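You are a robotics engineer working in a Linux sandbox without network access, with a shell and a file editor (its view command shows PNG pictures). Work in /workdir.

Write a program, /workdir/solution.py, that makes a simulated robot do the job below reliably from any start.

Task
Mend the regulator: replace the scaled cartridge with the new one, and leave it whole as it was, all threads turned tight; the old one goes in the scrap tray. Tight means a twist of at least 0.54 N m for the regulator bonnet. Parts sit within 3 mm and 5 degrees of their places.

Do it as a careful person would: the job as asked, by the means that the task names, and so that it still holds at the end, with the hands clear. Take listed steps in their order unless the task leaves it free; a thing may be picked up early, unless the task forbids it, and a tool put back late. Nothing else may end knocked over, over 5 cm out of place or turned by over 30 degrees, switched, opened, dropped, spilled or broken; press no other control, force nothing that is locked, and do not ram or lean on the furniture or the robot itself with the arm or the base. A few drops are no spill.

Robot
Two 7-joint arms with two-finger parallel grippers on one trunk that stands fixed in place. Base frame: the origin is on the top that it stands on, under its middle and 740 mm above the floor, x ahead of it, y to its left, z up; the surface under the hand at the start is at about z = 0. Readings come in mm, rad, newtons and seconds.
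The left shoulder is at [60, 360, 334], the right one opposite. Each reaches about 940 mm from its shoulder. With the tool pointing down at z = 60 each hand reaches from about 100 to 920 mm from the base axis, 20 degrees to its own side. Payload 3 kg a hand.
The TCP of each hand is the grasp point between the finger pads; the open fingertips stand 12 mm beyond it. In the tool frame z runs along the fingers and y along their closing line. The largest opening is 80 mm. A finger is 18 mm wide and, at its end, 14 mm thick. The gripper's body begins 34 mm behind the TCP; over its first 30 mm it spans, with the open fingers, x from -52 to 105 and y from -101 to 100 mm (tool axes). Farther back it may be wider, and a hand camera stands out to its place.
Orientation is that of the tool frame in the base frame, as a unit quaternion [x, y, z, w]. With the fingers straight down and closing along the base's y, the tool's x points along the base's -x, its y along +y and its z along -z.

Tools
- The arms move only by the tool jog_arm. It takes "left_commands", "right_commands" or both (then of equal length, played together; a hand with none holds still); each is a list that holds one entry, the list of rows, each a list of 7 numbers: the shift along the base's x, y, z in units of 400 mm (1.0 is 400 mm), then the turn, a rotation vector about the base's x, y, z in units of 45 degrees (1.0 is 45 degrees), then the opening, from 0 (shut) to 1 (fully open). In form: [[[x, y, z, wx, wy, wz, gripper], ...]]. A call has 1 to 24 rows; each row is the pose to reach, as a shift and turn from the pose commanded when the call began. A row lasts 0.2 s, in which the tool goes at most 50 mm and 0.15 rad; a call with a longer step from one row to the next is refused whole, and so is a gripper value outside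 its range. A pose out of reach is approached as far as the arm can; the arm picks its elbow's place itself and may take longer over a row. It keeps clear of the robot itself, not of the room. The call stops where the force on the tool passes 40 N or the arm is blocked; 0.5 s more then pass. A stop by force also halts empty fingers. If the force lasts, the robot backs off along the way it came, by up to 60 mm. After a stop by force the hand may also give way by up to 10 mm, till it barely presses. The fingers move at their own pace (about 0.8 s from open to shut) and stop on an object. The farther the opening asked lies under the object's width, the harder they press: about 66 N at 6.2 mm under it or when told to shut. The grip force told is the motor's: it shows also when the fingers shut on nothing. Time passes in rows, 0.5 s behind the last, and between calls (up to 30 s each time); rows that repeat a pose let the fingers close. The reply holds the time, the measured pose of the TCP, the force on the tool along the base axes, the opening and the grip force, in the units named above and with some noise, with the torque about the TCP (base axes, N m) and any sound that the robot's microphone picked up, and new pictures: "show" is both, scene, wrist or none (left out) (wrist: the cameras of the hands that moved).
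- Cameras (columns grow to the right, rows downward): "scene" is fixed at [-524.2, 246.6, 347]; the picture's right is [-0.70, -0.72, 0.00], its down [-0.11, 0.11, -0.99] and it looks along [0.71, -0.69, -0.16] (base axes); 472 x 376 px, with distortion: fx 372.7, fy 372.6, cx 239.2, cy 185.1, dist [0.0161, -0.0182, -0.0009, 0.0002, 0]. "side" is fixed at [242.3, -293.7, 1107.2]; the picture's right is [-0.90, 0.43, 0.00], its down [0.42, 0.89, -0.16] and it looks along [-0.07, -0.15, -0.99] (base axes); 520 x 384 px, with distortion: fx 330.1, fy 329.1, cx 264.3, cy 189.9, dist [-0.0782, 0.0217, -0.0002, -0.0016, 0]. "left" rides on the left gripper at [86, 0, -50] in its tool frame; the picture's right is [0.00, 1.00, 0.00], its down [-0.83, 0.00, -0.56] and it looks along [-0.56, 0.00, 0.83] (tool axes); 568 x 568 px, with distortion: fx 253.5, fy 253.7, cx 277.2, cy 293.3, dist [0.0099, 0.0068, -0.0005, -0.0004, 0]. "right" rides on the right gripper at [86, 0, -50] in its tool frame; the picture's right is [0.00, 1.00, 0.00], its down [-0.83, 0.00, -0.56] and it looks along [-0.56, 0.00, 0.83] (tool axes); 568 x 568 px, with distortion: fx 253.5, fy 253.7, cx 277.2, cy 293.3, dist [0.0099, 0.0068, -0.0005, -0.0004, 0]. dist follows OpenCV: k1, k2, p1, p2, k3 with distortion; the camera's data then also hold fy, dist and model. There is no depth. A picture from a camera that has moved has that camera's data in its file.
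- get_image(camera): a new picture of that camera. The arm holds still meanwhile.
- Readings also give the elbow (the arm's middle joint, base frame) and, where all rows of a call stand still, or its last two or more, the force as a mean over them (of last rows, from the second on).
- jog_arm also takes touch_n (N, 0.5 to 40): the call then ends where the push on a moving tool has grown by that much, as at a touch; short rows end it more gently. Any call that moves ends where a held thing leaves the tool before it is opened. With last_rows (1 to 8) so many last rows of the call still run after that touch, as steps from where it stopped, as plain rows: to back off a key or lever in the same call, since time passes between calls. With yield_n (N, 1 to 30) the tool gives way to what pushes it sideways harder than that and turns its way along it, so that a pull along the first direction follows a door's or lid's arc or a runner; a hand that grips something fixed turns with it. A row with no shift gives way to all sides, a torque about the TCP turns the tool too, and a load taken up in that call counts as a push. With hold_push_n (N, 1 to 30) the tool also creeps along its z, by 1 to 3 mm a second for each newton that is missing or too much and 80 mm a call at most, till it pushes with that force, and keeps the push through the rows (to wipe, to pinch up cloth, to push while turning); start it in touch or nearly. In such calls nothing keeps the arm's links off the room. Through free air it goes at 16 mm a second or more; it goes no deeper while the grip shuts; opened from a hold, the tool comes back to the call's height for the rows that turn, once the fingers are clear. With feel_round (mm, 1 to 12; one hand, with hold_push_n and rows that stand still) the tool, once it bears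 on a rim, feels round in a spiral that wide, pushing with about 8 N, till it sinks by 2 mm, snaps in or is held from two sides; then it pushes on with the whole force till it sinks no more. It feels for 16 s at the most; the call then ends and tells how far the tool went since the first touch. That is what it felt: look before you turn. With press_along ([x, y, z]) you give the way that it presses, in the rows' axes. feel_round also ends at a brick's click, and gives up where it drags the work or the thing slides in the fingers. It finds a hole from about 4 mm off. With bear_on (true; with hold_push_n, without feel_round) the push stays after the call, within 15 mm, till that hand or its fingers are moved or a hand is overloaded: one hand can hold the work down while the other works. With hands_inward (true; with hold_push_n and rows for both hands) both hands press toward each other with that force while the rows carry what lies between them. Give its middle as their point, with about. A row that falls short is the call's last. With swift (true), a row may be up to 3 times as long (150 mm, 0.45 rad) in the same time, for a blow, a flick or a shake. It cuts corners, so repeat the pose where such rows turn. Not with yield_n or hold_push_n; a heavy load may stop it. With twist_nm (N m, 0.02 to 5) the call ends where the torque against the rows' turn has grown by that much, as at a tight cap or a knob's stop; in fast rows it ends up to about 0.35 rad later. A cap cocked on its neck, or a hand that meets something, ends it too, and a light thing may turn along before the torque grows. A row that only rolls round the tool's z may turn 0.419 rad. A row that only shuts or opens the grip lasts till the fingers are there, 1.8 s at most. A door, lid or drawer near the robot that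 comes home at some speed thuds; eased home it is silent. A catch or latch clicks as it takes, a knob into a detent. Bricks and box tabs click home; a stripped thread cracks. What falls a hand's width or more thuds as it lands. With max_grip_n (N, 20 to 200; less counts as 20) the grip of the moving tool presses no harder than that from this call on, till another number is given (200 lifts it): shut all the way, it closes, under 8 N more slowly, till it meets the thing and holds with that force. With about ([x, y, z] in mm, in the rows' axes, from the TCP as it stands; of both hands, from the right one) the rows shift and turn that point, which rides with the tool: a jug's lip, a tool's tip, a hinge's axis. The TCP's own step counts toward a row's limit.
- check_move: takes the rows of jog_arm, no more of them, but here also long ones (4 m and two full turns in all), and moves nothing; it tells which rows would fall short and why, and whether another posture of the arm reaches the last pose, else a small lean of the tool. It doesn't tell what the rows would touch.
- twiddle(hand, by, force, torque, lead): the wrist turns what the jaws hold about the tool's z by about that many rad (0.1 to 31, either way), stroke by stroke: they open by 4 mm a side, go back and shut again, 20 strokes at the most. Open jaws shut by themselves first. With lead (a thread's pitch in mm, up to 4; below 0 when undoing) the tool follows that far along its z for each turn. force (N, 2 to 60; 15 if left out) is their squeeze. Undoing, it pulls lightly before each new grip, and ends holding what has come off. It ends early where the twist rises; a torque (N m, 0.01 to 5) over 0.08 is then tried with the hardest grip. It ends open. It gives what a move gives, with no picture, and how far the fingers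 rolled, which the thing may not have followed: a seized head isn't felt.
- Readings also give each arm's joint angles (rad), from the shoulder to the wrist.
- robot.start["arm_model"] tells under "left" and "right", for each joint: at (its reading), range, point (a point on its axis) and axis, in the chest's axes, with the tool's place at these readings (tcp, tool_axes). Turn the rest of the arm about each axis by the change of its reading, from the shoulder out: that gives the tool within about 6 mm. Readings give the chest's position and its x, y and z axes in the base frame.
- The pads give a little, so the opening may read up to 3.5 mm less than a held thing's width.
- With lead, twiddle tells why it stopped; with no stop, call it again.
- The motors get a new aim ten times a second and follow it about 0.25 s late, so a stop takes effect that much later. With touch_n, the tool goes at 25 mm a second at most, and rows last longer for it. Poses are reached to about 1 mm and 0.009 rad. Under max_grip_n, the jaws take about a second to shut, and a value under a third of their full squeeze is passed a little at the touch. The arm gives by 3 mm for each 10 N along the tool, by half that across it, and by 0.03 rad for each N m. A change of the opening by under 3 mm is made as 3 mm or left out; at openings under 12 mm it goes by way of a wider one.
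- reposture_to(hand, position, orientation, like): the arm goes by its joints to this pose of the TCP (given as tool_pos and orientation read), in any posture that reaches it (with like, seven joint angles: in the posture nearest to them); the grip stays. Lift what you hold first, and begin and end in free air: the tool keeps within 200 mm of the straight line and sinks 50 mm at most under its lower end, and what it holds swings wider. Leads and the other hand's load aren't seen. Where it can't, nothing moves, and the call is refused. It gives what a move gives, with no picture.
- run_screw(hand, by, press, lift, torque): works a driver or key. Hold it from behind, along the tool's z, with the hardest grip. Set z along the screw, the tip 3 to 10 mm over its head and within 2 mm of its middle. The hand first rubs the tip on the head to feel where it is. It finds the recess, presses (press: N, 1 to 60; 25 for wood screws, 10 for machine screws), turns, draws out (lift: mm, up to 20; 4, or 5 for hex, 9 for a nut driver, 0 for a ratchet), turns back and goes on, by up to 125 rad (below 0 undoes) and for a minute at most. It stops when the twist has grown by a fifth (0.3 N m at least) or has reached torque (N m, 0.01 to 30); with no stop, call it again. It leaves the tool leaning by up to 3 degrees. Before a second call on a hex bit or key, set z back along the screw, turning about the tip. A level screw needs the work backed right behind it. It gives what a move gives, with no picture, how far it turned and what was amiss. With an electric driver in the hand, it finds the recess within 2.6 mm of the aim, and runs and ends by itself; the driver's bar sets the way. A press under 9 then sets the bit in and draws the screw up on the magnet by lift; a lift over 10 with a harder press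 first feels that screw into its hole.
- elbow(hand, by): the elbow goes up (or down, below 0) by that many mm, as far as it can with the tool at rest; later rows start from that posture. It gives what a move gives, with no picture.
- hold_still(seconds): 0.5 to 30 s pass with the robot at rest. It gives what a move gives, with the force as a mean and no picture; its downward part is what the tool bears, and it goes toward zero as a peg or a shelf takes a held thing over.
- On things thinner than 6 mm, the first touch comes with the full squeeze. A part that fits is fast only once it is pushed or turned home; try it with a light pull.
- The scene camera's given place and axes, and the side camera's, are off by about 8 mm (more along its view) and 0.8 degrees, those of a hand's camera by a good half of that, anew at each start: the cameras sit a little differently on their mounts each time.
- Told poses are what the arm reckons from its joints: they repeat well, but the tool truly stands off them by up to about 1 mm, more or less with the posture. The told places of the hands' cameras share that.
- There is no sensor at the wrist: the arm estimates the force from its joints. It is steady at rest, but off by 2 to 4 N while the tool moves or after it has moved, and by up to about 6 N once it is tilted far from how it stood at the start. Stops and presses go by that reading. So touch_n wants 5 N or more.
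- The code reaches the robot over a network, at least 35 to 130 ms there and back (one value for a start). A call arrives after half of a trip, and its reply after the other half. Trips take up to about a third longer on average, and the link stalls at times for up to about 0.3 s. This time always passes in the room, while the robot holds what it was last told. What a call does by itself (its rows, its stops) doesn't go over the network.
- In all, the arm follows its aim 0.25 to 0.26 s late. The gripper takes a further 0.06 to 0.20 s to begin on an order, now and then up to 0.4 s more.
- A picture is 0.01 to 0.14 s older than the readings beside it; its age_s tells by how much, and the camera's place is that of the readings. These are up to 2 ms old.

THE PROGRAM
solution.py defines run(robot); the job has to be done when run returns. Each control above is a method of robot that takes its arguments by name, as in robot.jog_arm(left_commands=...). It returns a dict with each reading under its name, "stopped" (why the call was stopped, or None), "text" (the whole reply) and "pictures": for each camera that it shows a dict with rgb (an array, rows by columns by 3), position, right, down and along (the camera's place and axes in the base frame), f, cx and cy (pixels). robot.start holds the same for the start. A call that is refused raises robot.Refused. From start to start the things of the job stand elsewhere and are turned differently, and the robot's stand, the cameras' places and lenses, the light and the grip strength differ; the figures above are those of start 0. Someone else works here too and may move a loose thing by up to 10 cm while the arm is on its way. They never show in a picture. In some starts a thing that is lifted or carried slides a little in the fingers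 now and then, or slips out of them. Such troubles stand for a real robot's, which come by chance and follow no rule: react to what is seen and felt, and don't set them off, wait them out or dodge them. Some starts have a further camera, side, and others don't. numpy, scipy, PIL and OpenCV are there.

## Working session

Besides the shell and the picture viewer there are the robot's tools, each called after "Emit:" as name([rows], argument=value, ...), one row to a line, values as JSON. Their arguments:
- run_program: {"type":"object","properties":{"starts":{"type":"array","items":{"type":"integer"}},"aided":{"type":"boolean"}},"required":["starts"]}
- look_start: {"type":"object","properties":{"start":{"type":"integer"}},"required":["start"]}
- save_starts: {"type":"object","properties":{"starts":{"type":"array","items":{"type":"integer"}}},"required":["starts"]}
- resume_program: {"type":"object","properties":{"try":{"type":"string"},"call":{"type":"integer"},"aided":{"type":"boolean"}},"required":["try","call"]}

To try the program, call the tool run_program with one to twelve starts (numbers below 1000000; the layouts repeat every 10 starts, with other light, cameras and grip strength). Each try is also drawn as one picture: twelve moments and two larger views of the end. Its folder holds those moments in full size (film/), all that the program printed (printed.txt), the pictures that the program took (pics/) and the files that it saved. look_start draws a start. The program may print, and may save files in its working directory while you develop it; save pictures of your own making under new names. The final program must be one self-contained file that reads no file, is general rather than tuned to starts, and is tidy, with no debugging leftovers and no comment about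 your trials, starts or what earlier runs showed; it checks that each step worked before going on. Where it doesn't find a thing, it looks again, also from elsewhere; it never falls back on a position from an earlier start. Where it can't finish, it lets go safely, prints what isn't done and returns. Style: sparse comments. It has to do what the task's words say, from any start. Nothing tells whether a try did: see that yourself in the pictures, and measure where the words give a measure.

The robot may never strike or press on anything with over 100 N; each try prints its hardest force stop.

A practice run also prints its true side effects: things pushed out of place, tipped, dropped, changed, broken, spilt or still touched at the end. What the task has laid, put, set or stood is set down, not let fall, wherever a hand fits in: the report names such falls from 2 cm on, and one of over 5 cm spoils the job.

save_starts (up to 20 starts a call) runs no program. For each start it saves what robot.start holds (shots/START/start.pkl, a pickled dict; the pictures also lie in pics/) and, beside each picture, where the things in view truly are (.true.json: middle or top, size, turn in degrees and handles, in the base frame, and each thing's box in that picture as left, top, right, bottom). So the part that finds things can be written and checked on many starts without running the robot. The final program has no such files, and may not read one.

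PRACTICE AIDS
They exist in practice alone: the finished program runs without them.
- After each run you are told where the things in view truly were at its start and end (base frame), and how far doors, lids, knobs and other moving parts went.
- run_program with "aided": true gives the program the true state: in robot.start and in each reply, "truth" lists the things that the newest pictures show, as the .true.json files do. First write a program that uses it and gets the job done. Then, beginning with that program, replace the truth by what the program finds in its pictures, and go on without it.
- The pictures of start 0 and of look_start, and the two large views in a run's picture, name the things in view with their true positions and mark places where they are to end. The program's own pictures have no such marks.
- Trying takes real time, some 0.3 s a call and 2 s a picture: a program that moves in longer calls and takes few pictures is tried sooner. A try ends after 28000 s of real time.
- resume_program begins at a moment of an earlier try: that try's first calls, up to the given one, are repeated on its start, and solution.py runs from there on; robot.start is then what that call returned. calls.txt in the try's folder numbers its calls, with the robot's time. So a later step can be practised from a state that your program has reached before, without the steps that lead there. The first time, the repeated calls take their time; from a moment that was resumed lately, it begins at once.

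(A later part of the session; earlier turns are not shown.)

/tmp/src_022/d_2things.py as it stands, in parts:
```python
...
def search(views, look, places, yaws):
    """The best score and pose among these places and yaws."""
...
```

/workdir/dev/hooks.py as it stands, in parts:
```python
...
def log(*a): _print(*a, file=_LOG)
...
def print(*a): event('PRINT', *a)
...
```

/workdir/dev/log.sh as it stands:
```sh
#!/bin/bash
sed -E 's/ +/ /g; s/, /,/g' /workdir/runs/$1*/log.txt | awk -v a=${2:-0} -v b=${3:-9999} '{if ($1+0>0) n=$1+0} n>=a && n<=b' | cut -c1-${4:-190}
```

Emit:
run_program(starts=[84,85,86,87,88,89,90,91,92,93,94,95])

```text
start 84: the program ran to its end; ended at 658 s after 283 calls; force stops 0; side effects: none; picture: runs/022_start84/film.png
truly, at the start (base frame, mm): new cartridge middle [382.0, -282.0, 28.0], turned -160.0 degrees; regulator bonnet middle [301.0, -150.0, 106.0], turned -90.0 degrees; scrap tray top [169.0, -615.0, 4.0], turned -129.0 degrees; leaflet middle [557.0, -92.0, 133.0], turned -82.0 degrees; bonnet spanner middle [320.0, -425.0, 22.0], turned -20.0 degrees; tool rest middle [320.0, -425.0, 10.0], turned -20.0 degrees
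truly, at the end (base frame, mm): new cartridge middle [301.0, -150.0, 66.0], turned -158.0 degrees; regulator spring middle [302.0, -150.0, 99.0], turned 35.0 degrees; regulator bonnet middle [301.0, -150.0, 106.0], turned 48.0 degrees; scaled cartridge middle [152.0, -635.0, 32.0], turned 148.0 degrees; scrap tray top [169.0, -615.0, 4.0], turned -129.0 degrees; inlet strainer middle [166.0, 750.0, 12.0], turned -90.0 degrees
END t658 calls 283 cpu 55

start 85: the program ran to its end; ended at 610 s after 238 calls; force stops 0; side effects: none; picture: runs/022_start85/film.png
truly, at the start (base frame, mm): new cartridge middle [358.0, -70.0, 28.0], turned 161.0 degrees; regulator bonnet middle [301.0, 150.0, 106.0], turned -90.0 degrees; scrap tray top [73.0, -172.0, 4.0], turned -96.0 degrees; leaflet middle [506.0, 62.0, 133.0], turned -90.0 degrees; bonnet spanner middle [465.0, -234.0, 22.0], turned -20.0 degrees; tool rest middle [465.0, -234.0, 10.0], turned -20.0 degrees
truly, at the end (base frame, mm): new cartridge middle [301.0, 151.0, 66.0], turned -153.0 degrees; regulator bonnet middle [301.0, 150.0, 106.0], turned -106.0 degrees; scaled cartridge middle [78.0, -143.0, 32.0], turned -55.0 degrees; scrap tray top [73.0, -172.0, 4.0], turned -96.0 degrees
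END t610 calls 238 cpu 57

start 86: the program ran to its end; ended at 624 s after 251 calls; force stops 0; side effects: none; picture: runs/022_start86/film.png
truly, at the start (base frame, mm): new cartridge middle [293.0, 193.0, 28.0], turned 113.0 degrees; regulator bonnet middle [201.0, 150.0, 106.0], turned -90.0 degrees; scrap tray top [64.0, -172.0, 4.0], turned -81.0 degrees; leaflet middle [518.0, 69.0, 133.0], turned -91.0 degrees; diaphragm box middle [561.0, 650.0, 30.0], turned -86.0 degrees
truly, at the end (base frame, mm): new cartridge middle [201.0, 150.0, 66.0], turned 101.0 degrees; regulator bonnet middle [201.0, 150.0, 106.0], turned -81.0 degrees; scaled cartridge middle [79.0, -165.0, 32.0], turned 10.0 degrees; scrap tray top [64.0, -172.0, 4.0], turned -81.0 degrees
END t624 calls 251 cpu 68

start 87: the program ran to its end; ended at 610 s after 265 calls; force stops 0; side effects: none; picture: runs/022_start87/film.png
truly, at the start (base frame, mm): new cartridge middle [246.0, -85.0, 28.0], turned -39.0 degrees; regulator bonnet middle [99.0, -50.0, 106.0], turned 90.0 degrees; scrap tray top [346.0, 278.0, 4.0], turned 72.0 degrees; scrap tray middle [346.0, 278.0, 13.0], turned 72.0 degrees
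truly, at the end (base frame, mm): new cartridge middle [99.0, -51.0, 66.0], turned -123.0 degrees; regulator bonnet middle [99.0, -50.0, 106.0], turned 132.0 degrees; scaled cartridge middle [338.0, 252.0, 32.0], turned -22.0 degrees; scrap tray top [346.0, 278.0, 4.0], turned 72.0 degrees
112 scrap_old>visit>travel REFUSED it found no way there; nothing moved
115 scrap_old>visit>travel REFUSED it found no way there; nothing moved
END t610 calls 263 cpu 57

start 88: the program ran to its end; ended at 644 s after 257 calls; force stops 0; side effects: none; picture: runs/022_start88/film.png
truly, at the start (base frame, mm): new cartridge middle [270.0, -399.0, 28.0], turned -41.0 degrees; regulator bonnet middle [251.0, -200.0, 106.0], turned -90.0 degrees; scrap tray top [68.0, -679.0, 4.0], turned -69.0 degrees; leaflet middle [460.0, -60.0, 133.0], turned -69.0 degrees; bonnet spanner middle [302.0, -494.0, 22.0], turned 8.0 degrees; tool rest middle [302.0, -494.0, 10.0], turned 8.0 degrees
truly, at the end (base frame, mm): new cartridge middle [251.0, -200.0, 66.0], turned -102.0 degrees; regulator spring middle [251.0, -200.0, 99.0], turned -79.0 degrees; regulator bonnet middle [251.0, -200.0, 106.0], turned 6.0 degrees; scaled cartridge middle [64.0, -681.0, 32.0], turned 126.0 degrees; scrap tray top [68.0, -679.0, 4.0], turned -69.0 degrees
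82 ing_out>park>visit>travel stopped (left hand): the held thing left the tool; the commanded pose is now the measured one
82 ing_out>park>visit>travel ['heard: thud']
82 TROUBLE the spring slipped out of the fingers
END t644 calls 257 cpu 71

start 89: the program ran to its end; ended at 634 s after 267 calls; force stops 0; side effects: none; picture: runs/022_start89/film.png
truly, at the start (base frame, mm): new cartridge middle [266.0, -399.0, 28.0], turned -122.0 degrees; regulator bonnet middle [251.0, -200.0, 106.0], turned -90.0 degrees; scrap tray top [-7.0, -605.0, 4.0], turned -108.0 degrees; leaflet middle [502.0, -213.0, 133.0], turned -97.0 degrees; bonnet spanner middle [225.0, -613.0, 22.0], turned 22.0 degrees; tool rest middle [225.0, -613.0, 10.0], turned 22.0 degrees
truly, at the end (base frame, mm): new cartridge middle [251.0, -200.0, 66.0], turned -161.0 degrees; regulator bonnet middle [251.0, -200.0, 106.0], turned 0.0 degrees; scaled cartridge middle [-3.0, -600.0, 32.0], turned 126.0 degrees; scrap tray top [-7.0, -605.0, 4.0], turned -108.0 degrees; bonnet spanner middle [225.0, -613.0, 22.0], turned 22.0 degrees; tool rest middle [225.0, -613.0, 10.0], turned 22.0 degrees
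END t634 calls 267 cpu 58

start 90: the program ran to its end; ended at 646 s after 278 calls; force stops 0; side effects: none; picture: runs/022_start90/film.png
truly, at the start (base frame, mm): new cartridge middle [287.0, -401.0, 28.0], turned -56.0 degrees; regulator bonnet middle [251.0, -200.0, 106.0], turned -90.0 degrees; scrap tray top [32.0, -604.0, 4.0], turned -87.0 degrees; leaflet middle [517.0, -283.0, 133.0], turned -71.0 degrees; bonnet spanner middle [238.0, -567.0, 22.0], turned -3.0 degrees; tool rest middle [238.0, -567.0, 10.0], turned -3.0 degrees
truly, at the end (base frame, mm): new cartridge middle [251.0, -200.0, 66.0], turned -51.0 degrees; regulator spring middle [252.0, -200.0, 99.0], turned -8.0 degrees; regulator bonnet middle [251.0, -200.0, 106.0], turned -14.0 degrees; scaled cartridge middle [31.0, -600.0, 32.0], turned 130.0 degrees; scrap tray top [32.0, -604.0, 4.0], turned -87.0 degrees; bonnet spanner middle [238.0, -567.0, 22.0], turned -3.0 degrees
END t646 calls 278 cpu 58

start 91: the program ran to its end; ended at 626 s after 243 calls; force stops 0; side effects: none; picture: runs/022_start91/film.png
truly, at the start (base frame, mm): new cartridge middle [194.0, -94.0, 28.0], turned -177.0 degrees; regulator bonnet middle [301.0, -150.0, 106.0], turned -90.0 degrees; scrap tray top [115.0, -646.0, 4.0], turned -89.0 degrees; leaflet middle [561.0, -161.0, 133.0], turned -75.0 degrees; bonnet spanner middle [289.0, -384.0, 22.0], turned 15.0 degrees; tool rest middle [289.0, -384.0, 10.0], turned 15.0 degrees
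truly, at the end (base frame, mm): new cartridge middle [301.0, -150.0, 66.0], turned 152.0 degrees; regulator bonnet middle [301.0, -150.0, 106.0], turned -18.0 degrees; scaled cartridge middle [116.0, -643.0, 32.0], turned 121.0 degrees; scrap tray top [115.0, -646.0, 4.0], turned -89.0 degrees; inlet strainer middle [166.0, 750.0, 12.0], turned -90.0 degrees
END t626 calls 243 cpu 54

start 92: the program ran to its end; ended at 616 s after 241 calls; force stops 0; side effects: none; picture: runs/022_start92/film.png
truly, at the start (base frame, mm): new cartridge middle [148.0, -189.0, 28.0], turned -4.0 degrees; regulator bonnet middle [301.0, -200.0, 106.0], turned -90.0 degrees; scrap tray top [74.0, -704.0, 4.0], turned -114.0 degrees; leaflet middle [495.0, -120.0, 133.0], turned -80.0 degrees; bonnet spanner middle [221.0, -471.0, 22.0], turned 2.0 degrees; tool rest middle [220.0, -471.0, 10.0], turned 2.0 degrees
truly, at the end (base frame, mm): new cartridge middle [302.0, -200.0, 66.0], turned 30.0 degrees; regulator bonnet middle [301.0, -200.0, 106.0], turned 5.0 degrees; scaled cartridge middle [76.0, -704.0, 32.0], turned 150.0 degrees; scrap tray top [74.0, -704.0, 4.0], turned -114.0 degrees; inlet strainer middle [166.0, 700.0, 12.0], turned -90.0 degrees; stubby screwdriver middle [34.0, 734.0, 54.0], turned 80.0 degrees; volute casing middle [218.0, 837.0, 25.0], turned -70.0 degrees
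END t616 calls 241 cpu 60

start 93: the program ran to its end; ended at 670 s after 271 calls; force stops 0; side effects: none; picture: runs/022_start93/film.png
truly, at the start (base frame, mm): new cartridge middle [165.0, 62.0, 28.0], turned -28.0 degrees; regulator bonnet middle [301.0, 50.0, 106.0], turned -90.0 degrees; scrap tray top [116.0, -109.0, 4.0], turned 89.0 degrees; leaflet middle [583.0, 70.0, 133.0], turned -90.0 degrees; bonnet spanner middle [451.0, -310.0, 22.0], turned 0.0 degrees; tool rest middle [451.0, -310.0, 10.0], turned 0.0 degrees; diaphragm box middle [661.0, 550.0, 30.0], turned -86.0 degrees
truly, at the end (base frame, mm): new cartridge middle [301.0, 50.0, 66.0], turned -39.0 degrees; regulator spring middle [300.0, 50.0, 99.0], turned 141.0 degrees; regulator bonnet middle [301.0, 50.0, 106.0], turned 39.0 degrees; scaled cartridge middle [120.0, -109.0, 32.0], turned -145.0 degrees; scrap tray top [116.0, -109.0, 4.0], turned 89.0 degrees
66 onnet_off>unscrew>rise>go stopped in row 4 (right hand): the held thing left the tool; the commanded pose is now the measured one
66 TROUBLE the bonnet slipped out of the fingers
END t670 calls 271 cpu 56

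start 94: the program ran to its end; ended at 665 s after 270 calls; force stops 0; side effects: none; picture: runs/022_start94/film.png
truly, at the start (base frame, mm): new cartridge middle [382.0, -282.0, 28.0], turned -160.0 degrees; regulator bonnet middle [301.0, -150.0, 106.0], turned -90.0 degrees; scrap tray top [169.0, -615.0, 4.0], turned -129.0 degrees; leaflet middle [557.0, -92.0, 133.0], turned -82.0 degrees; bonnet spanner middle [320.0, -425.0, 22.0], turned -20.0 degrees; tool rest middle [320.0, -425.0, 10.0], turned -20.0 degrees
truly, at the end (base frame, mm): new cartridge middle [301.0, -150.0, 66.0], turned -160.0 degrees; regulator bonnet middle [301.0, -150.0, 106.0], turned -10.0 degrees; scaled cartridge middle [152.0, -639.0, 32.0], turned 153.0 degrees; scrap tray top [169.0, -615.0, 4.0], turned -129.0 degrees; inlet strainer middle [166.0, 750.0, 12.0], turned -90.0 degrees
161 fetch>lift>pick>rise>go stopped in row 3 (left hand): the held thing left the tool; the commanded pose is now the measured one
161 TROUBLE the spring slipped out of the fingers
END t665 calls 270 cpu 69

start 95: the program ran to its end; ended at 696 s after 279 calls; force stops 1, the hardest at 61 N; side effects: none; picture: runs/022_start95/film.png
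truly, at the start (base frame, mm): new cartridge middle [358.0, -70.0, 28.0], turned 161.0 degrees; regulator bonnet middle [301.0, 150.0, 106.0], turned -90.0 degrees; scrap tray top [73.0, -172.0, 4.0], turned -96.0 degrees; leaflet middle [506.0, 62.0, 133.0], turned -90.0 degrees; bonnet spanner middle [465.0, -234.0, 22.0], turned -20.0 degrees; tool rest middle [465.0, -234.0, 10.0], turned -20.0 degrees
truly, at the end (base frame, mm): new cartridge middle [301.0, 150.0, 66.0], turned -156.0 degrees; regulator spring middle [302.0, 150.0, 99.0], turned 99.0 degrees; regulator bonnet middle [301.0, 150.0, 106.0], turned -104.0 degrees; scaled cartridge middle [78.0, -147.0, 32.0], turned 95.0 degrees; scrap tray top [73.0, -172.0, 4.0], turned -96.0 degrees
86 ng_out>park>set_down>feel stopped in row 5 (right hand): the held thing left the tool; the commanded pose is now the measured one
86 TROUBLE the spring slipped out of the fingers
199 ew_on>fit>fetch>lift>pick stopped in row 2 (right hand): the held thing left the tool; the commanded pose is now the measured one
200 TROUBLE the bonnet is stuck
213 TROUBLE the bonnet has been moved
END t696 calls 279 cpu 91
```

```bash
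cd /workdir; cat > dev/chk.sh <<'E'
#!/bin/bash
for d in /workdir/runs/$1_start*; do echo "${d##*/} twist $(grep 'tighten' $d/log.txt | tail -1 | sed -E 's/.* T ([-0-9.]+) .*/\1/') z $(grep 'tighten' $d/log.txt | tail -1 | sed -E 's/^[^[]*\[[^,]*,[^,]*, ([0-9.]+)\].*/\1/') springprobe $(grep 'fit_spring>check_home>probe>feel\|ring>check_home>probe>feel' $d/log.txt | grep -v '^!!' | tail -1 | sed -E 's/^[^[]*\[[^,]*,[^,]*, ([0-9.]+)\].*/\1/') | $(grep TROUBLE $d/log.txt | cut -d' ' -f2,5- | tr '\n' ';' | cut -c1-200)"; done
E
chmod +x dev/chk.sh; dev/chk.sh 022; dev/log.sh 022_start95 78 92 170; dev/log.sh 022_start95 190 222 170
```

```text
022_start84 twist 0.97 z 120.7 springprobe 132.3 | 
022_start85 twist 0.99 z 121.4 springprobe 132.4 | 
022_start86 twist 1.16 z 121.3 springprobe 131.8 | 
022_start87 twist 0.95 z 120.7 springprobe 132.3 | 
022_start88 twist 1.11 z 121.2 springprobe 132.5 | 82 spring slipped out of the fingers;
022_start89 twist 1.0 z 121.4 springprobe 132.2 | 
022_start90 twist 0.91 z 121.3 springprobe 132.5 | 
022_start91 twist 0.98 z 121.5 springprobe 132.8 | 
022_start92 twist 0.89 z 121.1 springprobe 132.3 | 
022_start93 twist 0.69 z 120.5 springprobe 133.1 | 66 bonnet slipped out of the fingers;
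022_start94 twist 0.98 z 120.7 springprobe 132.3 | 161 spring slipped out of the fingers;
022_start95 twist 0.9 z 121.2 springprobe 132.5 | 86 spring slipped out of the fingers;200 bonnet is stuck;213 bonnet has been moved;
78 take_spring_out>lift>pick>approach>feel r t207 [301.0,149.7,111.1] y139.6 F [-0.6,-0.5,1.7] T -0.04 g 47.8 
79 take_spring_out>lift>pick>grip r t208 [301.0,149.7,111.1] y139.6 F [-0.6,-0.3,1.5] T -0.01 g 25.1 
80 take_spring_out>lift>pick r t212 [301.4,149.3,151.2] y139.6 F [1.4,-0.5,-0.8] T 0.01 g 25.1 
81 take_spring_out>lift>pick>rise>go r t214 [301.1,149.9,214.9] y139.6 F [-0.9,-0.3,-0.1] T -0.08 g 25.1 
 # station r [176. 152. 33.] yaw -0.24 lean 0.00 sweep 0.0 room 36
82 take_spring_out>park>visit>travel r t217 [256.7,153.2,211.4] y89.0 F [0.3,-0.9,-0.4] T 0.03 g 25.1 dev 0.02 
83 take_spring_out>park>visit>travel r t219 [215.9,154.1,211.2] y37.9 F [0.7,0.4,0.3] T -0.02 g 25.1 dev 0.07 
84 take_spring_out>park>visit>travel r t221 [176.2,151.8,215.2] y-13.4 F [1.1,-1.1,0.1] T 0.03 g 25.1 dev 0.06 
85 take_spring_out>park PIC p08 
!! 86 ng_out>park>set_down>feel stopped in row 5 (right hand): the held thing left the tool; the commanded pose is now the measured one
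86 take_spring_out>park>set_down>feel r t227 [176.4,151.9,66.1] y-13.4 F [-0.4,-0.2,1.6] T 0.18 g 0.0 STOP
!! 86 TROUBLE the spring slipped out of the fingers
87 recover>rise>go r t229 [175.9,151.6,215.0] y-13.4 F [-0.3,0.6,-0.4] T 0.02 g 0.0 
 # station r [301.29 149.76 132. ] yaw -0.44 lean 0.00 sweep 0.0 room 23
88 take_spring_out>recall>probe r t231 [175.8,151.8,214.8] y-13.4 F [-0.3,0.6,-0.3] T 0.02 g 0.0 
89 ake_spring_out>recall>probe>visit>travel r t232 [301.5,149.3,215.3] y-25.2 F [-1.0,-0.9,1.3] T 0.04 g 0.0 dev 0.01 
90 take_spring_out>recall>probe>descend>go r t235 [301.1,149.6,173.9] y-25.1 F [-1.2,-0.2,2.2] T 0.09 g 0.0 
91 take_spring_out>recall>probe>feel r t240 [301.1,150.1,147.9] y-25.1 F [0.2,0.0,1.9] T 0.19 g 0.0 
92 take_spring_out>recall>probe>feel r t245 [301.1,149.8,124.2] y-25.1 F [0.3,-0.1,2.2] T 0.17 g 0.0 
190 fit>fetch>lift>pick>approach>open r t491 cpu1.6 [301.5,149.5,215.3] y-25.9 F [-0.2,0.8,-0.7] T 0.02 g 57.8 
191 fetch>lift>pick>approach>visit>travel r t493 [236.7,55.3,282.8] y-21.1 F [0.0,1.1,0.5] T -0.05 g 57.8 dev 0.01 
192 fetch>lift>pick>approach>visit>travel r t494 [239.7,-72.6,215.1] y-25.0 F [0.0,1.7,0.9] T 0.08 g 57.8 dev 0.01 
193 screw_on>fit>fetch>lift>pick>approach PIC p17 
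 # find_part bonnet 0.90 [240.5 -72.08 0. 1.57]
 # find_part bonnet 0.00 None
 # trace [239.07 -73.42 0.13] 1.00
194 lift>pick>approach>descend>go r t500 [239.2,-73.1,120.0] y-24.8 F [-0.5,-0.5,1.7] T 0.09 g 57.8 
195 screw_on>fit>fetch>lift>pick>approach PIC p18 
 # find_part bonnet 0.92 [238.07 -74.42 0. 1.57]
 # find_part bonnet 0.00 None
 # trace [239.3 -73.26 0.08] 1.00
196 lift>pick>approach>descend>go r t502 [239.2,-72.8,102.2] y-24.8 F [1.0,0.3,1.5] T 0.06 g 57.8 
197 fetch>lift>pick>approach>feel r t506 [239.2,-72.9,55.6] y-24.8 F [-0.3,-0.4,1.4] T 0.04 g 57.8 
198 screw_on>fit>fetch>lift>pick>grip r t507 [238.9,-72.9,55.6] y-24.8 F [-0.1,-0.2,1.7] T 0.06 g 33.9 
!! 199 ew_on>fit>fetch>lift>pick stopped in row 2 (right hand): the held thing left the tool; the commanded pose is now the measured one
199 screw_on>fit>fetch>lift>pick r t509 [239.2,-73.1,80.7] y-25.0 F [0.6,0.0,0.0] T -0.06 g 17.0 STOP
200 fit>fetch>lift>pick>release>open r t511 [239.2,-73.1,80.6] y-25.0 F [0.4,0.0,0.1] T -0.02 g 40.5 
!! 200 TROUBLE the bonnet is stuck
201 recover>rise>go r t512 [238.7,-72.8,215.2] y-25.0 F [0.0,-1.4,-0.8] T -0.06 g 40.5 
 # station r [109.2 -73.1 400. ] yaw 0.00 lean 0.00 sweep 0.0 room 40
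202 fit>recall>find>visit>travel r t515 [109.6,-73.1,399.8] y-0.1 F [0.3,0.6,-1.4] T -0.09 g 40.5 dev 0.01 
203 screw_on>fit>recall>find PIC p19 
 # find_part bonnet 0.87 [243.2 -78.1 0. 1.57]
 # find_part bonnet 0.00 None
 # station r [188.2 -78.1 250. ] yaw 0.00 lean 0.00 sweep 0.0 room 45
204 fit>recall>find>visit>travel r t518 cpu1.9 [188.0,-78.3,250.0] y-0.1 F [0.4,-0.7,0.8] T 0.04 g 40.5 dev 0.01 
205 screw_on>fit>recall>find PIC p20 
 # station r [ 243.2 -133.1 250. ] yaw 1.57 lean 0.00 sweep 0.0 room 35
206 fit>recall>find>visit>travel r t521 [216.8,-104.5,249.6] y44.8 F [-0.8,0.2,0.9] T 0.06 g 40.5 dev 0.01 
207 fit>recall>find>visit>travel r t523 [243.3,-133.4,250.4] y89.9 F [-0.5,1.7,0.7] T 0.04 g 40.5 dev 0.02 
208 screw_on>fit>recall>find PIC p21 
 # find_part bonnet 0.87 [246.2 -78.1 0. 1.57]
 # station r [246.2 -78.1 57.85] yaw 1.94 lean 0.25 sweep 0.0 room 32
 # station r [301.29 149.76 127. ] yaw -3.11 lean 0.25 sweep 0.0 room 77
209 fit>fetch>lift>pick>approach>open r t528 cpu3.5 [243.2,-133.2,250.3] y89.8 F [-0.5,1.7,0.6] T 0.05 g 57.4 
210 fetch>lift>pick>approach>visit>travel r t529 [245.7,-77.9,214.6] y111.1 F [0.4,-0.4,1.0] T 0.03 g 57.4 dev 0.01 
211 screw_on>fit>fetch>lift>pick>approach PIC p22 
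 # find_part bonnet 0.95 [248.2 -78.1 0. 1.57]
 # find_part bonnet 0.00 None
 # trace [247.46 -77.26 0.13] 1.00
212 lift>pick>approach>descend>go r t535 [247.7,-77.3,121.5] y111.2 F [0.7,-0.2,0.7] T 0.14 g 57.4 
213 screw_on>fit>fetch>lift>pick>approach PIC p23 
 # find_part bonnet 0.84 [320.46 -81.26 0. 1.57]
 # find_part bonnet 0.00 None
 # trace [322.19 -82.89 0.4 ] 0.93
!! 213 TROUBLE the bonnet has been moved
214 recover>rise>go r t537 [247.3,-77.0,215.1] y111.3 F [-0.2,0.4,-0.4] T 0.06 g 57.4 
 # station r [322.19 -82.89 56. ] yaw 1.02 lean 0.00 sweep 0.0 room 28
 # station r [301.29 149.76 127. ] yaw 2.10 lean 0.00 sweep 0.0 room 77
215 fit>fetch>lift>pick>approach>open r t540 cpu1.7 [247.3,-77.1,215.0] y111.2 F [-0.3,0.4,-0.3] T 0.06 g 57.4 
216 fetch>lift>pick>approach>visit>travel r t541 [322.4,-82.7,214.6] y58.2 F [-1.8,1.5,0.5] T 0.0 g 57.4 dev 0.01 
217 screw_on>fit>fetch>lift>pick>approach PIC p24 
 # find_part bonnet 0.87 [321.19 -85.89 0. 1.57]
 # find_part bonnet 0.00 None
 # trace [321.72 -83.87 -0.09] 0.94
218 lift>pick>approach>descend>go r t547 [321.5,-83.6,119.9] y58.4 F [0.6,-0.9,1.7] T 0.11 g 57.4 
219 screw_on>fit>fetch>lift>pick>approach PIC p25 
 # find_part bonnet 0.86 [321.72 -85.87 0. 1.57]
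 # find_part bonnet 0.00 None
 # trace [321.53 -83.63 0.11] 0.93
220 lift>pick>approach>descend>go r t549 [321.4,-84.0,102.8] y58.3 F [-1.6,-0.9,2.0] T -0.01 g 57.4 
221 fetch>lift>pick>approach>feel r t552 [321.2,-84.0,56.0] y58.3 F [1.0,0.1,0.7] T 0.04 g 57.4 
222 screw_on>fit>fetch>lift>pick>grip r t554 [321.2,-83.9,56.0] y58.3 F [1.5,0.3,0.7] T 0.02 g 33.9 
```

View /workdir/runs/022_start95/film.png

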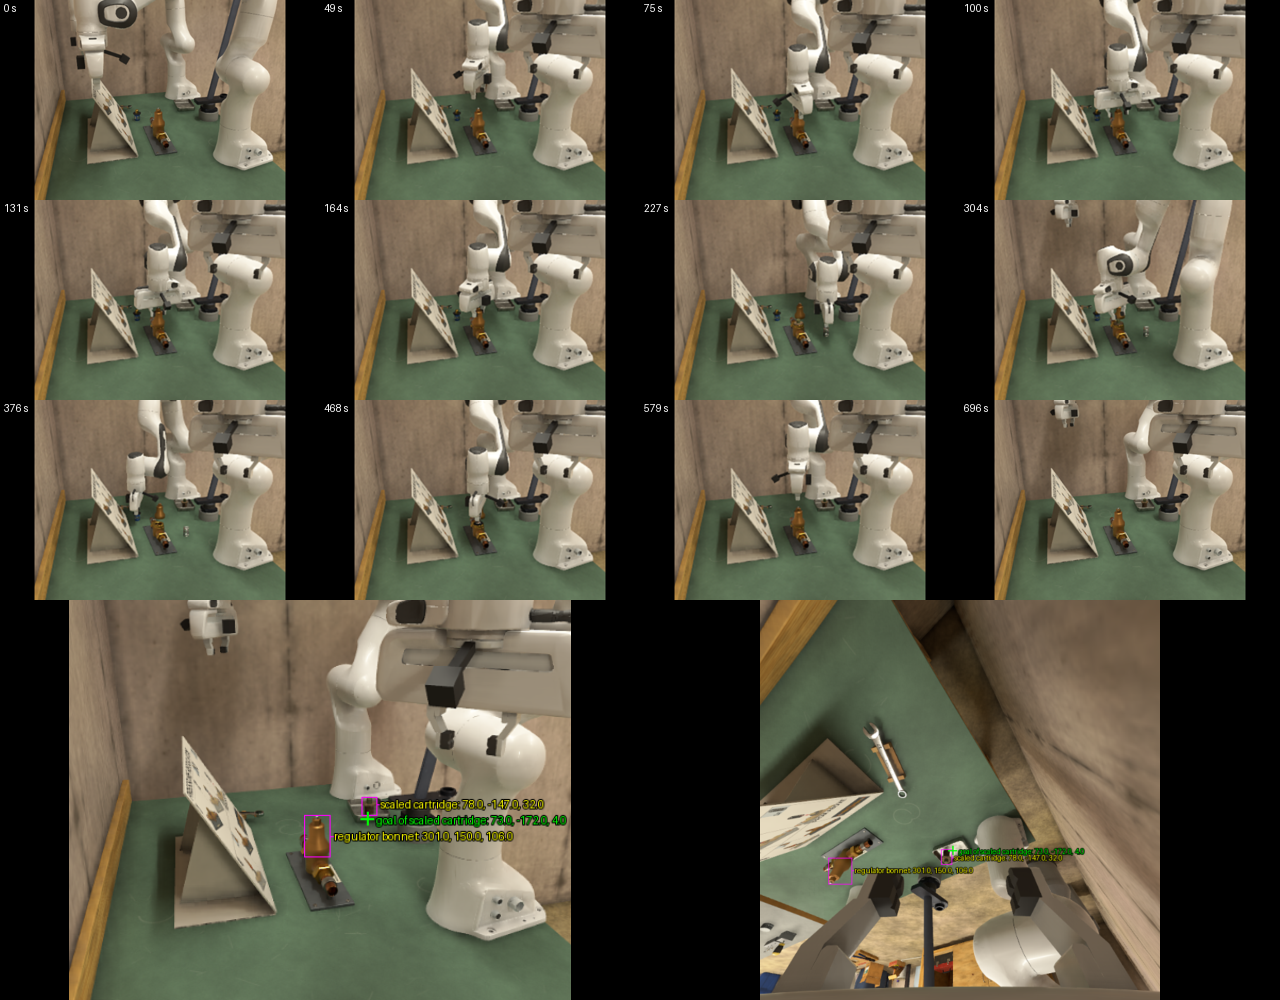

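```bash
cd /workdir; dev/log.sh 022_start93 240 271 150 | grep -v 'regrip>open\|regrip>go'; grep -n -i 'force' runs/022_start95/log.txt | head; grep -v '^ *#' runs/022_start95/log.txt | python3 -c "
import sys,re
for l in sys.stdin:
    m=re.search(r'F \[([^\]]*)\]',l)
    if m and max(abs(float(x)) for x in m.group(1).split(','))>18: print(l[:170].rstrip())
"; grep -n -i 'stop' runs/022_start95/calls.txt | head -20
```

```text
240 screw_on>tighten r t607 [301.1,50.5,123.8] y-162.9 F [0.9,0.5,-1.6] T -0.16 g 34.3 
241 screw_on>tighten r t608 [301.1,50.5,123.8] y-165.1 F [0.4,-0.3,-0.9] T -0.06 g 34.3 
242 screw_on>tighten r t609 [301.1,50.5,123.8] y-167.6 F [-0.3,0.2,-0.6] T -0.03 g 34.3 
245 screw_on>regrip>grip r t615 [301.0,50.7,123.6] y-96.8 F [0.5,-1.1,-2.0] T -0.17 g 34.0 
246 screw_on r t620 [301.3,50.2,122.4] y114.2 F [0.3,-2.0,1.9] T -0.12 g 34.0 
249 screw_on>regrip>grip r t627 [301.2,50.8,122.6] y-96.6 F [-1.2,-0.5,0.0] T -0.31 g 33.7 
250 screw_on r t631 [301.5,50.5,122.3] y-176.2 F [1.3,0.1,0.0] T -0.2 g 33.7 STOP
251 screw_on>tighten r t632 [301.5,50.5,122.2] y-178.4 F [2.4,-1.0,-0.2] T 0.02 g 33.7 
252 screw_on>tighten r t633 [301.5,50.4,122.2] y179.0 F [2.4,0.9,-0.2] T -0.1 g 33.7 
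253 screw_on>tighten r t634 [301.5,50.4,122.2] y176.8 F [-1.2,1.0,-1.8] T -0.24 g 33.7 
256 screw_on>regrip>grip r t641 [301.2,50.8,122.0] y-96.5 F [-0.7,1.0,-0.4] T -0.3 g 34.0 
257 screw_on r t648 [301.4,50.3,121.3] y142.3 F [0.1,-3.3,1.6] T -0.2 g 34.0 
258 screw_on r t650 [301.3,50.2,121.1] y114.7 F [1.5,-3.4,2.8] T -0.23 g 34.0 
261 screw_on>regrip>grip r t658 [301.3,50.6,120.7] y-96.3 F [0.1,-0.4,-0.5] T -0.2 g 34.0 
262 screw_on r t659 [301.4,50.7,120.6] y-107.8 F [1.1,1.2,0.8] T -0.58 g 33.7 STOP
263 screw_on>tighten r t660 [301.4,50.7,120.6] y-108.4 F [1.2,1.0,0.4] T 0.47 g 33.7 
264 screw_on>tighten r t661 [301.4,50.7,120.6] y-110.8 F [2.6,-1.5,-1.3] T 0.34 g 33.7 
265 screw_on>tighten r t662 [301.4,50.7,120.6] y-112.8 F [1.2,-0.5,-0.2] T 0.55 g 33.7 
266 screw_on>tighten r t663 [301.4,50.7,120.6] y-114.9 F [0.1,-1.1,-0.9] T 0.74 g 33.7 
267 screw_on>tighten r t664 [301.4,50.7,120.5] y-117.2 F [-0.5,-0.1,0.3] T 0.69 g 33.7 
268 screw_on>open r t666 [301.4,50.7,120.5] y-118.7 F [-0.4,-0.8,-0.4] T -0.07 g 57.8 
269 screw_on>rise>go r t667 [301.0,50.2,215.1] y-118.7 F [1.6,0.1,-1.0] T -0.31 g 57.8 
270 stand_clear>retire>travel r t669 [487.8,-240.1,372.4] y-172.0 F [-0.4,-1.0,-1.5] T -0.27 g 57.8 dev 0.01 
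271 stand_clear>retire>travel r t670 [381.7,-580.5,439.9] y133.3 F [-0.3,0.5,0.6] T -0.09 g 57.8 dev 0.01 
!! END t670 calls 271 cpu 56
89:!! 71 et_off>park>set_down>feel stopped in row 12 (right hand): the force on the tool passed its limit at 61 N (the readings are from after the stop); the command
```

```bash
cd /workdir; dev/log.sh 022_start95 68 74 260; grep -h 'passed its limit' runs/01[2-9]*/log.txt runs/02*/log.txt | sed -E 's/^!! [0-9]+ //; s/stopped in row ([0-9]+) \((right|left) hand\): the force on the tool passed its limit at/row \1/; s/\(the read.*//' | sort -t' ' -k4 -n | awk '{print}' | tail -40; ls -d runs/01[2-9]* runs/02* | wc -l
```

```text
68 take_bonnet_off>park PIC p07 
69 take_bonnet_off>park>set_down>feel r t183 [240.0,-72.1,80.0] y89.5 F [-0.2,0.5,0.3] T 0.09 g 33.9 
70 take_bonnet_off>park>set_down>feel r t188 [239.7,-72.2,62.5] y89.5 F [-0.2,0.2,0.2] T 0.09 g 33.9 
!! 71 et_off>park>set_down>feel stopped in row 12 (right hand): the force on the tool passed its limit at 61 N (the readings are from after the stop); the command
71 take_bonnet_off>park>set_down>feel r t191 [239.5,-72.4,56.9] y89.5 F [-0.3,-0.1,-0.9] T 0.06 g 33.9 STOP
72 ke_bonnet_off>park>set_down>release>open r t192 [239.6,-72.4,56.8] y89.5 F [-0.1,-0.1,0.9] T 0.11 g 57.9 
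73 take_bonnet_off>park>rise>go r t194 [238.9,-72.4,214.8] y89.5 F [0.5,-0.1,-0.3] T -0.03 g 57.9 
 # station r [301.29 149.76 111. ] yaw 2.43 lean 0.00 sweep 0.0 room 57
 # station r [301.29 149.76 111. ] yaw 2.42 lean 0.00 sweep 0.0 room 57
74 take_spring_out>lift>pick>approach>open r t197 cpu1.7 [239.0,-72.4,214.8] y89.5 F [0.4,-0.2,-0.3] T -0.01 g 47.8 
TROUBLE the right hand was stopped on its way (row 4 69 N 
TROUBLE the right hand was stopped on its way (row 4 79 N 
TROUBLE the right hand was stopped on its way (row 4 84 N 
TROUBLE the right hand was stopped on its way (row 4 85 N 
TROUBLE the right hand was stopped on its way (row 4 86 N 
>pick>approach>descend>go row 4 40 N 
>pick>approach>descend>go row 6 40 N 
ark>set_down>release>open row 1 40 N 
et_off>park>set_down>feel row 10 40 N 
et_off>park>set_down>feel row 12 40 N 
et_off>park>set_down>feel row 23 40 N 
fit>feel row 4 40 N 
fit>feel row 5 40 N 
h>lift>pick>approach>feel row 3 40 N 
ng_out>park>set_down>feel row 11 40 N 
ng_out>park>set_down>feel row 12 40 N 
ng_out>park>set_down>feel row 15 40 N 
ng_out>park>set_down>feel row 3 40 N 
ng_out>park>set_down>feel row 3 40 N 
scrap_old>set_down>feel row 3 40 N 
scrap_old>set_down>feel row 4 40 N 
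set_down>release>open_for row 1 40 N 
tch>lift>nudge>descend>go row 5 40 N 
>pick>approach>descend>go row 4 41 N 
fetch>lift>pick>_jr>go row 2 50 N 
screw_on>fit>feel row 14 50 N 
recover>_jr>go row 2 53 N 
>pick>approach>descend>go row 4 57 N 
et_off>park>set_down>feel row 14 58 N 
screw_on>fit>feel row 2 58 N 
et_off>park>set_down>feel row 12 61 N 
>pick>approach>descend>go row 4 69 N 
recover>_jr>go row 2 72 N 
>pick>approach>descend>go row 4 79 N 
>pick>approach>descend>go row 4 84 N 
>pick>approach>descend>go row 4 85 N 
>pick>approach>descend>go row 4 86 N 
>pick>approach>descend>go row 4 106 N 
>pick>approach>descend>go row 4 111 N 
>pick>approach>descend>go row 4 114 N 
120
```

```bash
cd /workdir; grep -H 'passed its limit' runs/01[2-9]*/log.txt runs/02*/log.txt | grep -v TROUBLE | sed -E 's/runs.//; s/.log.txt:!! / /; s/stopped in row ([0-9]+) \((right|left) hand\): the force on the tool passed its limit at/row \1/; s/\(the read.*//' | awk '$(NF-1)>42'; grep -c 'set_down>feel.*STOP' runs/01[69]*/log.txt runs/022*/log.txt | awk -F: '{s+=$2} END {print s}'
```

```text
012_start40 91 >pick>approach>descend>go row 4 57 N 
012_start40 96 >pick>approach>descend>go row 4 79 N 
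012_start40 101 >pick>approach>descend>go row 4 114 N 
012_start40 106 >pick>approach>descend>go row 4 106 N 
012_start40 111 >pick>approach>descend>go row 4 85 N 
012_start40 126 >pick>approach>descend>go row 4 84 N 
012_start40 131 >pick>approach>descend>go row 4 86 N 
012_start40 136 >pick>approach>descend>go row 4 69 N 
012_start40 141 >pick>approach>descend>go row 4 111 N 
013_start25 70 et_off>park>set_down>feel row 14 58 N 
013_start44 178 screw_on>fit>feel row 2 58 N 
018_start115 217 fetch>lift>pick>_jr>go row 2 50 N 
018_start115 218 recover>_jr>go row 2 53 N 
018_start115 219 recover>_jr>go row 2 72 N 
019_start74 189 screw_on>fit>feel row 14 50 N 
022_start95 71 et_off>park>set_down>feel row 12 61 N 
112
```

Emit:
run_program(starts=[96,97,98,99,140,141,142,143,144,145,146,147])

```text
start 96: the program ran to its end; ended at 623 s after 256 calls; force stops 0; side effects: none; picture: runs/023_start96/film.png
truly, at the start (base frame, mm): new cartridge middle [293.0, 193.0, 28.0], turned 113.0 degrees; regulator bonnet middle [201.0, 150.0, 106.0], turned -90.0 degrees; scrap tray top [64.0, -172.0, 4.0], turned -81.0 degrees; leaflet middle [518.0, 69.0, 133.0], turned -91.0 degrees; diaphragm box middle [561.0, 650.0, 30.0], turned -86.0 degrees
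truly, at the end (base frame, mm): new cartridge middle [201.0, 150.0, 66.0], turned 99.0 degrees; regulator bonnet middle [201.0, 150.0, 106.0], turned -84.0 degrees; scaled cartridge middle [64.0, -168.0, 32.0], turned 3.0 degrees; scrap tray top [64.0, -172.0, 4.0], turned -81.0 degrees
179 TROUBLE the bonnet has been moved
END t623 calls 256 cpu 65

start 97: the program ran to its end; ended at 667 s after 297 calls; force stops 1, the hardest at 48 N; side effects: none; picture: runs/023_start97/film.png
truly, at the start (base frame, mm): new cartridge middle [246.0, -85.0, 28.0], turned -39.0 degrees; regulator bonnet middle [99.0, -50.0, 106.0], turned 90.0 degrees; scrap tray top [346.0, 277.0, 4.0], turned 72.0 degrees; scrap tray middle [346.0, 277.0, 13.0], turned 72.0 degrees
truly, at the end (base frame, mm): new cartridge middle [99.0, -50.0, 66.0], turned 99.0 degrees; regulator bonnet middle [99.0, -50.0, 106.0], turned 140.0 degrees; scaled cartridge middle [359.0, 276.0, 32.0], turned -62.0 degrees; scrap tray top [346.0, 277.0, 4.0], turned 72.0 degrees
130 TROUBLE the new cartridge has been moved
143 fit_new>fit>visit>travel REFUSED it found no way there; nothing moved
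146 fit_new>fit>visit>travel REFUSED it found no way there; nothing moved
173 fit_new>fit>feel stopped in row 13 (left hand): the force on the tool passed its limit at 48 N (the readings are from after the stop); the commande
END t666 calls 295 cpu 66

start 98: the program ran to its end; ended at 608 s after 252 calls; force stops 0; side effects: none; picture: runs/023_start98/film.png
truly, at the start (base frame, mm): new cartridge middle [270.0, -399.0, 28.0], turned -41.0 degrees; regulator bonnet middle [251.0, -200.0, 106.0], turned -90.0 degrees; scrap tray top [67.0, -679.0, 4.0], turned -69.0 degrees; leaflet middle [460.0, -60.0, 133.0], turned -69.0 degrees; bonnet spanner middle [302.0, -494.0, 22.0], turned 8.0 degrees; tool rest middle [302.0, -494.0, 10.0], turned 8.0 degrees
truly, at the end (base frame, mm): new cartridge middle [251.0, -201.0, 66.0], turned -83.0 degrees; regulator spring middle [251.0, -200.0, 99.0], turned 76.0 degrees; regulator bonnet middle [251.0, -200.0, 106.0], turned 33.0 degrees; scaled cartridge middle [68.0, -680.0, 32.0], turned 149.0 degrees; scrap tray top [67.0, -679.0, 4.0], turned -69.0 degrees
END t608 calls 252 cpu 51

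start 99: the program ran to its end; ended at 631 s after 259 calls; force stops 0; side effects: none; picture: runs/023_start99/film.png
truly, at the start (base frame, mm): new cartridge middle [266.0, -399.0, 28.0], turned -122.0 degrees; regulator bonnet middle [251.0, -200.0, 106.0], turned -90.0 degrees; scrap tray top [-7.0, -605.0, 4.0], turned -108.0 degrees; leaflet middle [502.0, -213.0, 133.0], turned -97.0 degrees; bonnet spanner middle [225.0, -613.0, 22.0], turned 22.0 degrees; tool rest middle [225.0, -613.0, 10.0], turned 22.0 degrees
truly, at the end (base frame, mm): new cartridge middle [251.0, -200.0, 66.0], turned -154.0 degrees; regulator spring middle [252.0, -200.0, 99.0], turned -164.0 degrees; regulator bonnet middle [251.0, -200.0, 106.0], turned 59.0 degrees; scaled cartridge middle [-8.0, -604.0, 32.0], turned 125.0 degrees; scrap tray top [-7.0, -605.0, 4.0], turned -108.0 degrees; bonnet spanner middle [225.0, -613.0, 22.0], turned 22.0 degrees; tool rest middle [225.0, -613.0, 10.0], turned 22.0 degrees
END t631 calls 259 cpu 53

start 140: the program ran to its end; ended at 639 s after 264 calls; force stops 0; side effects: none; picture: runs/023_start140/film.png
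truly, at the start (base frame, mm): new cartridge middle [287.0, -402.0, 28.0], turned -56.0 degrees; regulator bonnet middle [251.0, -200.0, 106.0], turned -90.0 degrees; scrap tray top [32.0, -604.0, 4.0], turned -87.0 degrees; leaflet middle [517.0, -283.0, 133.0], turned -71.0 degrees; bonnet spanner middle [238.0, -568.0, 22.0], turned -3.0 degrees; tool rest middle [238.0, -568.0, 10.0], turned -3.0 degrees
truly, at the end (base frame, mm): new cartridge middle [251.0, -200.0, 66.0], turned -48.0 degrees; regulator spring middle [250.0, -200.0, 99.0], turned -28.0 degrees; regulator bonnet middle [251.0, -200.0, 106.0], turned -10.0 degrees; scaled cartridge middle [33.0, -604.0, 32.0], turned 137.0 degrees; scrap tray top [32.0, -604.0, 4.0], turned -87.0 degrees; bonnet spanner middle [238.0, -568.0, 22.0], turned -3.0 degrees
END t639 calls 264 cpu 53

start 141: the program ran to its end; ended at 622 s after 251 calls; force stops 0; side effects: none; picture: runs/023_start141/film.png
truly, at the start (base frame, mm): new cartridge middle [194.0, -94.0, 28.0], turned -177.0 degrees; regulator bonnet middle [301.0, -150.0, 106.0], turned -90.0 degrees; scrap tray top [115.0, -646.0, 4.0], turned -89.0 degrees; leaflet middle [561.0, -161.0, 133.0], turned -75.0 degrees; bonnet spanner middle [289.0, -384.0, 22.0], turned 15.0 degrees; tool rest middle [289.0, -384.0, 10.0], turned 15.0 degrees
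truly, at the end (base frame, mm): new cartridge middle [301.0, -150.0, 66.0], turned -155.0 degrees; regulator bonnet middle [301.0, -150.0, 106.0], turned -29.0 degrees; scaled cartridge middle [113.0, -648.0, 32.0], turned 71.0 degrees; scrap tray top [115.0, -646.0, 4.0], turned -89.0 degrees
126 TROUBLE the new cartridge has been moved
END t622 calls 251 cpu 54

start 142: the program ran to its end; ended at 611 s after 260 calls; force stops 0; side effects: none; picture: runs/023_start142/film.png
truly, at the start (base frame, mm): new cartridge middle [148.0, -189.0, 28.0], turned -4.0 degrees; regulator bonnet middle [301.0, -200.0, 106.0], turned -90.0 degrees; scrap tray top [74.0, -704.0, 4.0], turned -114.0 degrees; leaflet middle [495.0, -120.0, 133.0], turned -80.0 degrees; bonnet spanner middle [221.0, -471.0, 22.0], turned 2.0 degrees; tool rest middle [220.0, -471.0, 10.0], turned 2.0 degrees
truly, at the end (base frame, mm): new cartridge middle [301.0, -200.0, 66.0], turned 15.0 degrees; regulator bonnet middle [301.0, -200.0, 106.0], turned 9.0 degrees; scaled cartridge middle [80.0, -708.0, 32.0], turned -117.0 degrees; scrap tray top [74.0, -704.0, 4.0], turned -114.0 degrees; inlet strainer middle [166.0, 700.0, 12.0], turned -90.0 degrees; volute casing middle [218.0, 837.0, 25.0], turned -70.0 degrees
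END t611 calls 260 cpu 54

start 143: the program ran to its end; ended at 614 s after 241 calls; force stops 0; side effects: none; picture: runs/023_start143/film.png
truly, at the start (base frame, mm): new cartridge middle [165.0, 62.0, 28.0], turned -28.0 degrees; regulator bonnet middle [301.0, 50.0, 106.0], turned -90.0 degrees; scrap tray top [116.0, -109.0, 4.0], turned 89.0 degrees; diaphragm box middle [661.0, 550.0, 30.0], turned -86.0 degrees; leaflet middle [583.0, 70.0, 133.0], turned -90.0 degrees; bonnet spanner middle [451.0, -310.0, 22.0], turned 0.0 degrees; tool rest middle [451.0, -310.0, 10.0], turned 0.0 degrees
truly, at the end (base frame, mm): new cartridge middle [301.0, 50.0, 66.0], turned -37.0 degrees; regulator bonnet middle [301.0, 50.0, 106.0], turned -9.0 degrees; scaled cartridge middle [116.0, -112.0, 32.0], turned -170.0 degrees; scrap tray top [116.0, -109.0, 4.0], turned 89.0 degrees
END t614 calls 241 cpu 51

start 144: the program ran to its end; ended at 620 s after 251 calls; force stops 0; side effects: none; picture: runs/023_start144/film.png
truly, at the start (base frame, mm): new cartridge middle [382.0, -282.0, 28.0], turned -160.0 degrees; regulator bonnet middle [301.0, -150.0, 106.0], turned -90.0 degrees; scrap tray top [169.0, -615.0, 4.0], turned -129.0 degrees; leaflet middle [557.0, -92.0, 133.0], turned -82.0 degrees; bonnet spanner middle [320.0, -425.0, 22.0], turned -20.0 degrees; tool rest middle [320.0, -425.0, 10.0], turned -20.0 degrees
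truly, at the end (base frame, mm): new cartridge middle [301.0, -150.0, 66.0], turned -159.0 degrees; regulator bonnet middle [301.0, -150.0, 106.0], turned -17.0 degrees; scaled cartridge middle [152.0, -635.0, 32.0], turned 149.0 degrees; scrap tray top [169.0, -615.0, 4.0], turned -129.0 degrees; inlet strainer middle [166.0, 750.0, 12.0], turned -90.0 degrees
END t620 calls 251 cpu 52

start 145: the program ran to its end; ended at 641 s after 259 calls; force stops 0; side effects: none; picture: runs/023_start145/film.png
truly, at the start (base frame, mm): new cartridge middle [358.0, -70.0, 28.0], turned 161.0 degrees; regulator bonnet middle [301.0, 150.0, 106.0], turned -90.0 degrees; scrap tray top [73.0, -172.0, 4.0], turned -96.0 degrees; leaflet middle [506.0, 62.0, 133.0], turned -90.0 degrees; bonnet spanner middle [465.0, -234.0, 22.0], turned -20.0 degrees; tool rest middle [465.0, -234.0, 10.0], turned -20.0 degrees
truly, at the end (base frame, mm): new cartridge middle [301.0, 151.0, 66.0], turned -152.0 degrees; regulator bonnet middle [301.0, 150.0, 106.0], turned -71.0 degrees; scaled cartridge middle [79.0, -144.0, 32.0], turned -54.0 degrees; scrap tray top [73.0, -172.0, 4.0], turned -96.0 degrees
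80 take_spring_out>lift>pick stopped in row 11 (right hand): the held thing left the tool; the commanded pose is now the measured one
80 TROUBLE the spring slipped out of the fingers
END t641 calls 259 cpu 55

start 146: the program ran to its end; ended at 610 s after 249 calls; force stops 0; side effects: none; picture: runs/023_start146/film.png
truly, at the start (base frame, mm): new cartridge middle [293.0, 193.0, 28.0], turned 113.0 degrees; regulator bonnet middle [201.0, 150.0, 106.0], turned -90.0 degrees; scrap tray top [64.0, -172.0, 4.0], turned -81.0 degrees; leaflet middle [518.0, 69.0, 133.0], turned -91.0 degrees; diaphragm box middle [561.0, 650.0, 30.0], turned -86.0 degrees; bonnet spanner middle [293.0, -160.0, 22.0], turned -2.0 degrees
truly, at the end (base frame, mm): new cartridge middle [201.0, 150.0, 66.0], turned 99.0 degrees; regulator bonnet middle [201.0, 150.0, 106.0], turned -168.0 degrees; scaled cartridge middle [67.0, -170.0, 32.0], turned -2.0 degrees; scrap tray top [64.0, -172.0, 4.0], turned -81.0 degrees
END t610 calls 249 cpu 61

start 147: the program ran to its end; ended at 650 s after 290 calls; force stops 0; side effects: none; picture: runs/023_start147/film.png
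truly, at the start (base frame, mm): new cartridge middle [246.0, -85.0, 28.0], turned -39.0 degrees; regulator bonnet middle [99.0, -50.0, 106.0], turned 90.0 degrees; scrap tray top [346.0, 277.0, 4.0], turned 72.0 degrees; scrap tray middle [346.0, 277.0, 13.0], turned 72.0 degrees
truly, at the end (base frame, mm): new cartridge middle [99.0, -51.0, 66.0], turned 61.0 degrees; regulator spring middle [98.0, -50.0, 99.0], turned 39.0 degrees; regulator bonnet middle [99.0, -50.0, 106.0], turned 135.0 degrees; scaled cartridge middle [359.0, 277.0, 32.0], turned 70.0 degrees; scrap tray top [346.0, 277.0, 4.0], turned 72.0 degrees
135 fit_new>fit>visit>travel REFUSED it found no way there; nothing moved
138 fit_new>fit>visit>travel REFUSED it found no way there; nothing moved
END t650 calls 288 cpu 57
```

```bash
cd /workdir; dev/chk.sh 023
```

```text
023_start140 twist 0.91 z 120.7 springprobe 131.8 | 
023_start141 twist 0.92 z 121.5 springprobe 132.1 | 126 new cartridge has been moved;
023_start142 twist 1.06 z 121.1 springprobe 132.1 | 
023_start143 twist 1.05 z 120.7 springprobe 132.3 | 
023_start144 twist 0.82 z 120.2 springprobe 132.6 | 
023_start145 twist 0.98 z 120.7 springprobe 132.9 | 80 spring slipped out of the fingers;
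023_start146 twist 0.58 z 120.7 springprobe 132.7 | 
023_start147 twist 1.25 z 121.0 springprobe 132.3 | 
023_start96 twist 1.04 z 120.7 springprobe 132.6 | 179 bonnet has been moved;
023_start97 twist 0.83 z 121.5 springprobe 132.8 | 130 new cartridge has been moved;
023_start98 twist 1.01 z 121.4 springprobe 132.2 | 
023_start99 twist 0.94 z 121.1 springprobe 132.5 | 
```

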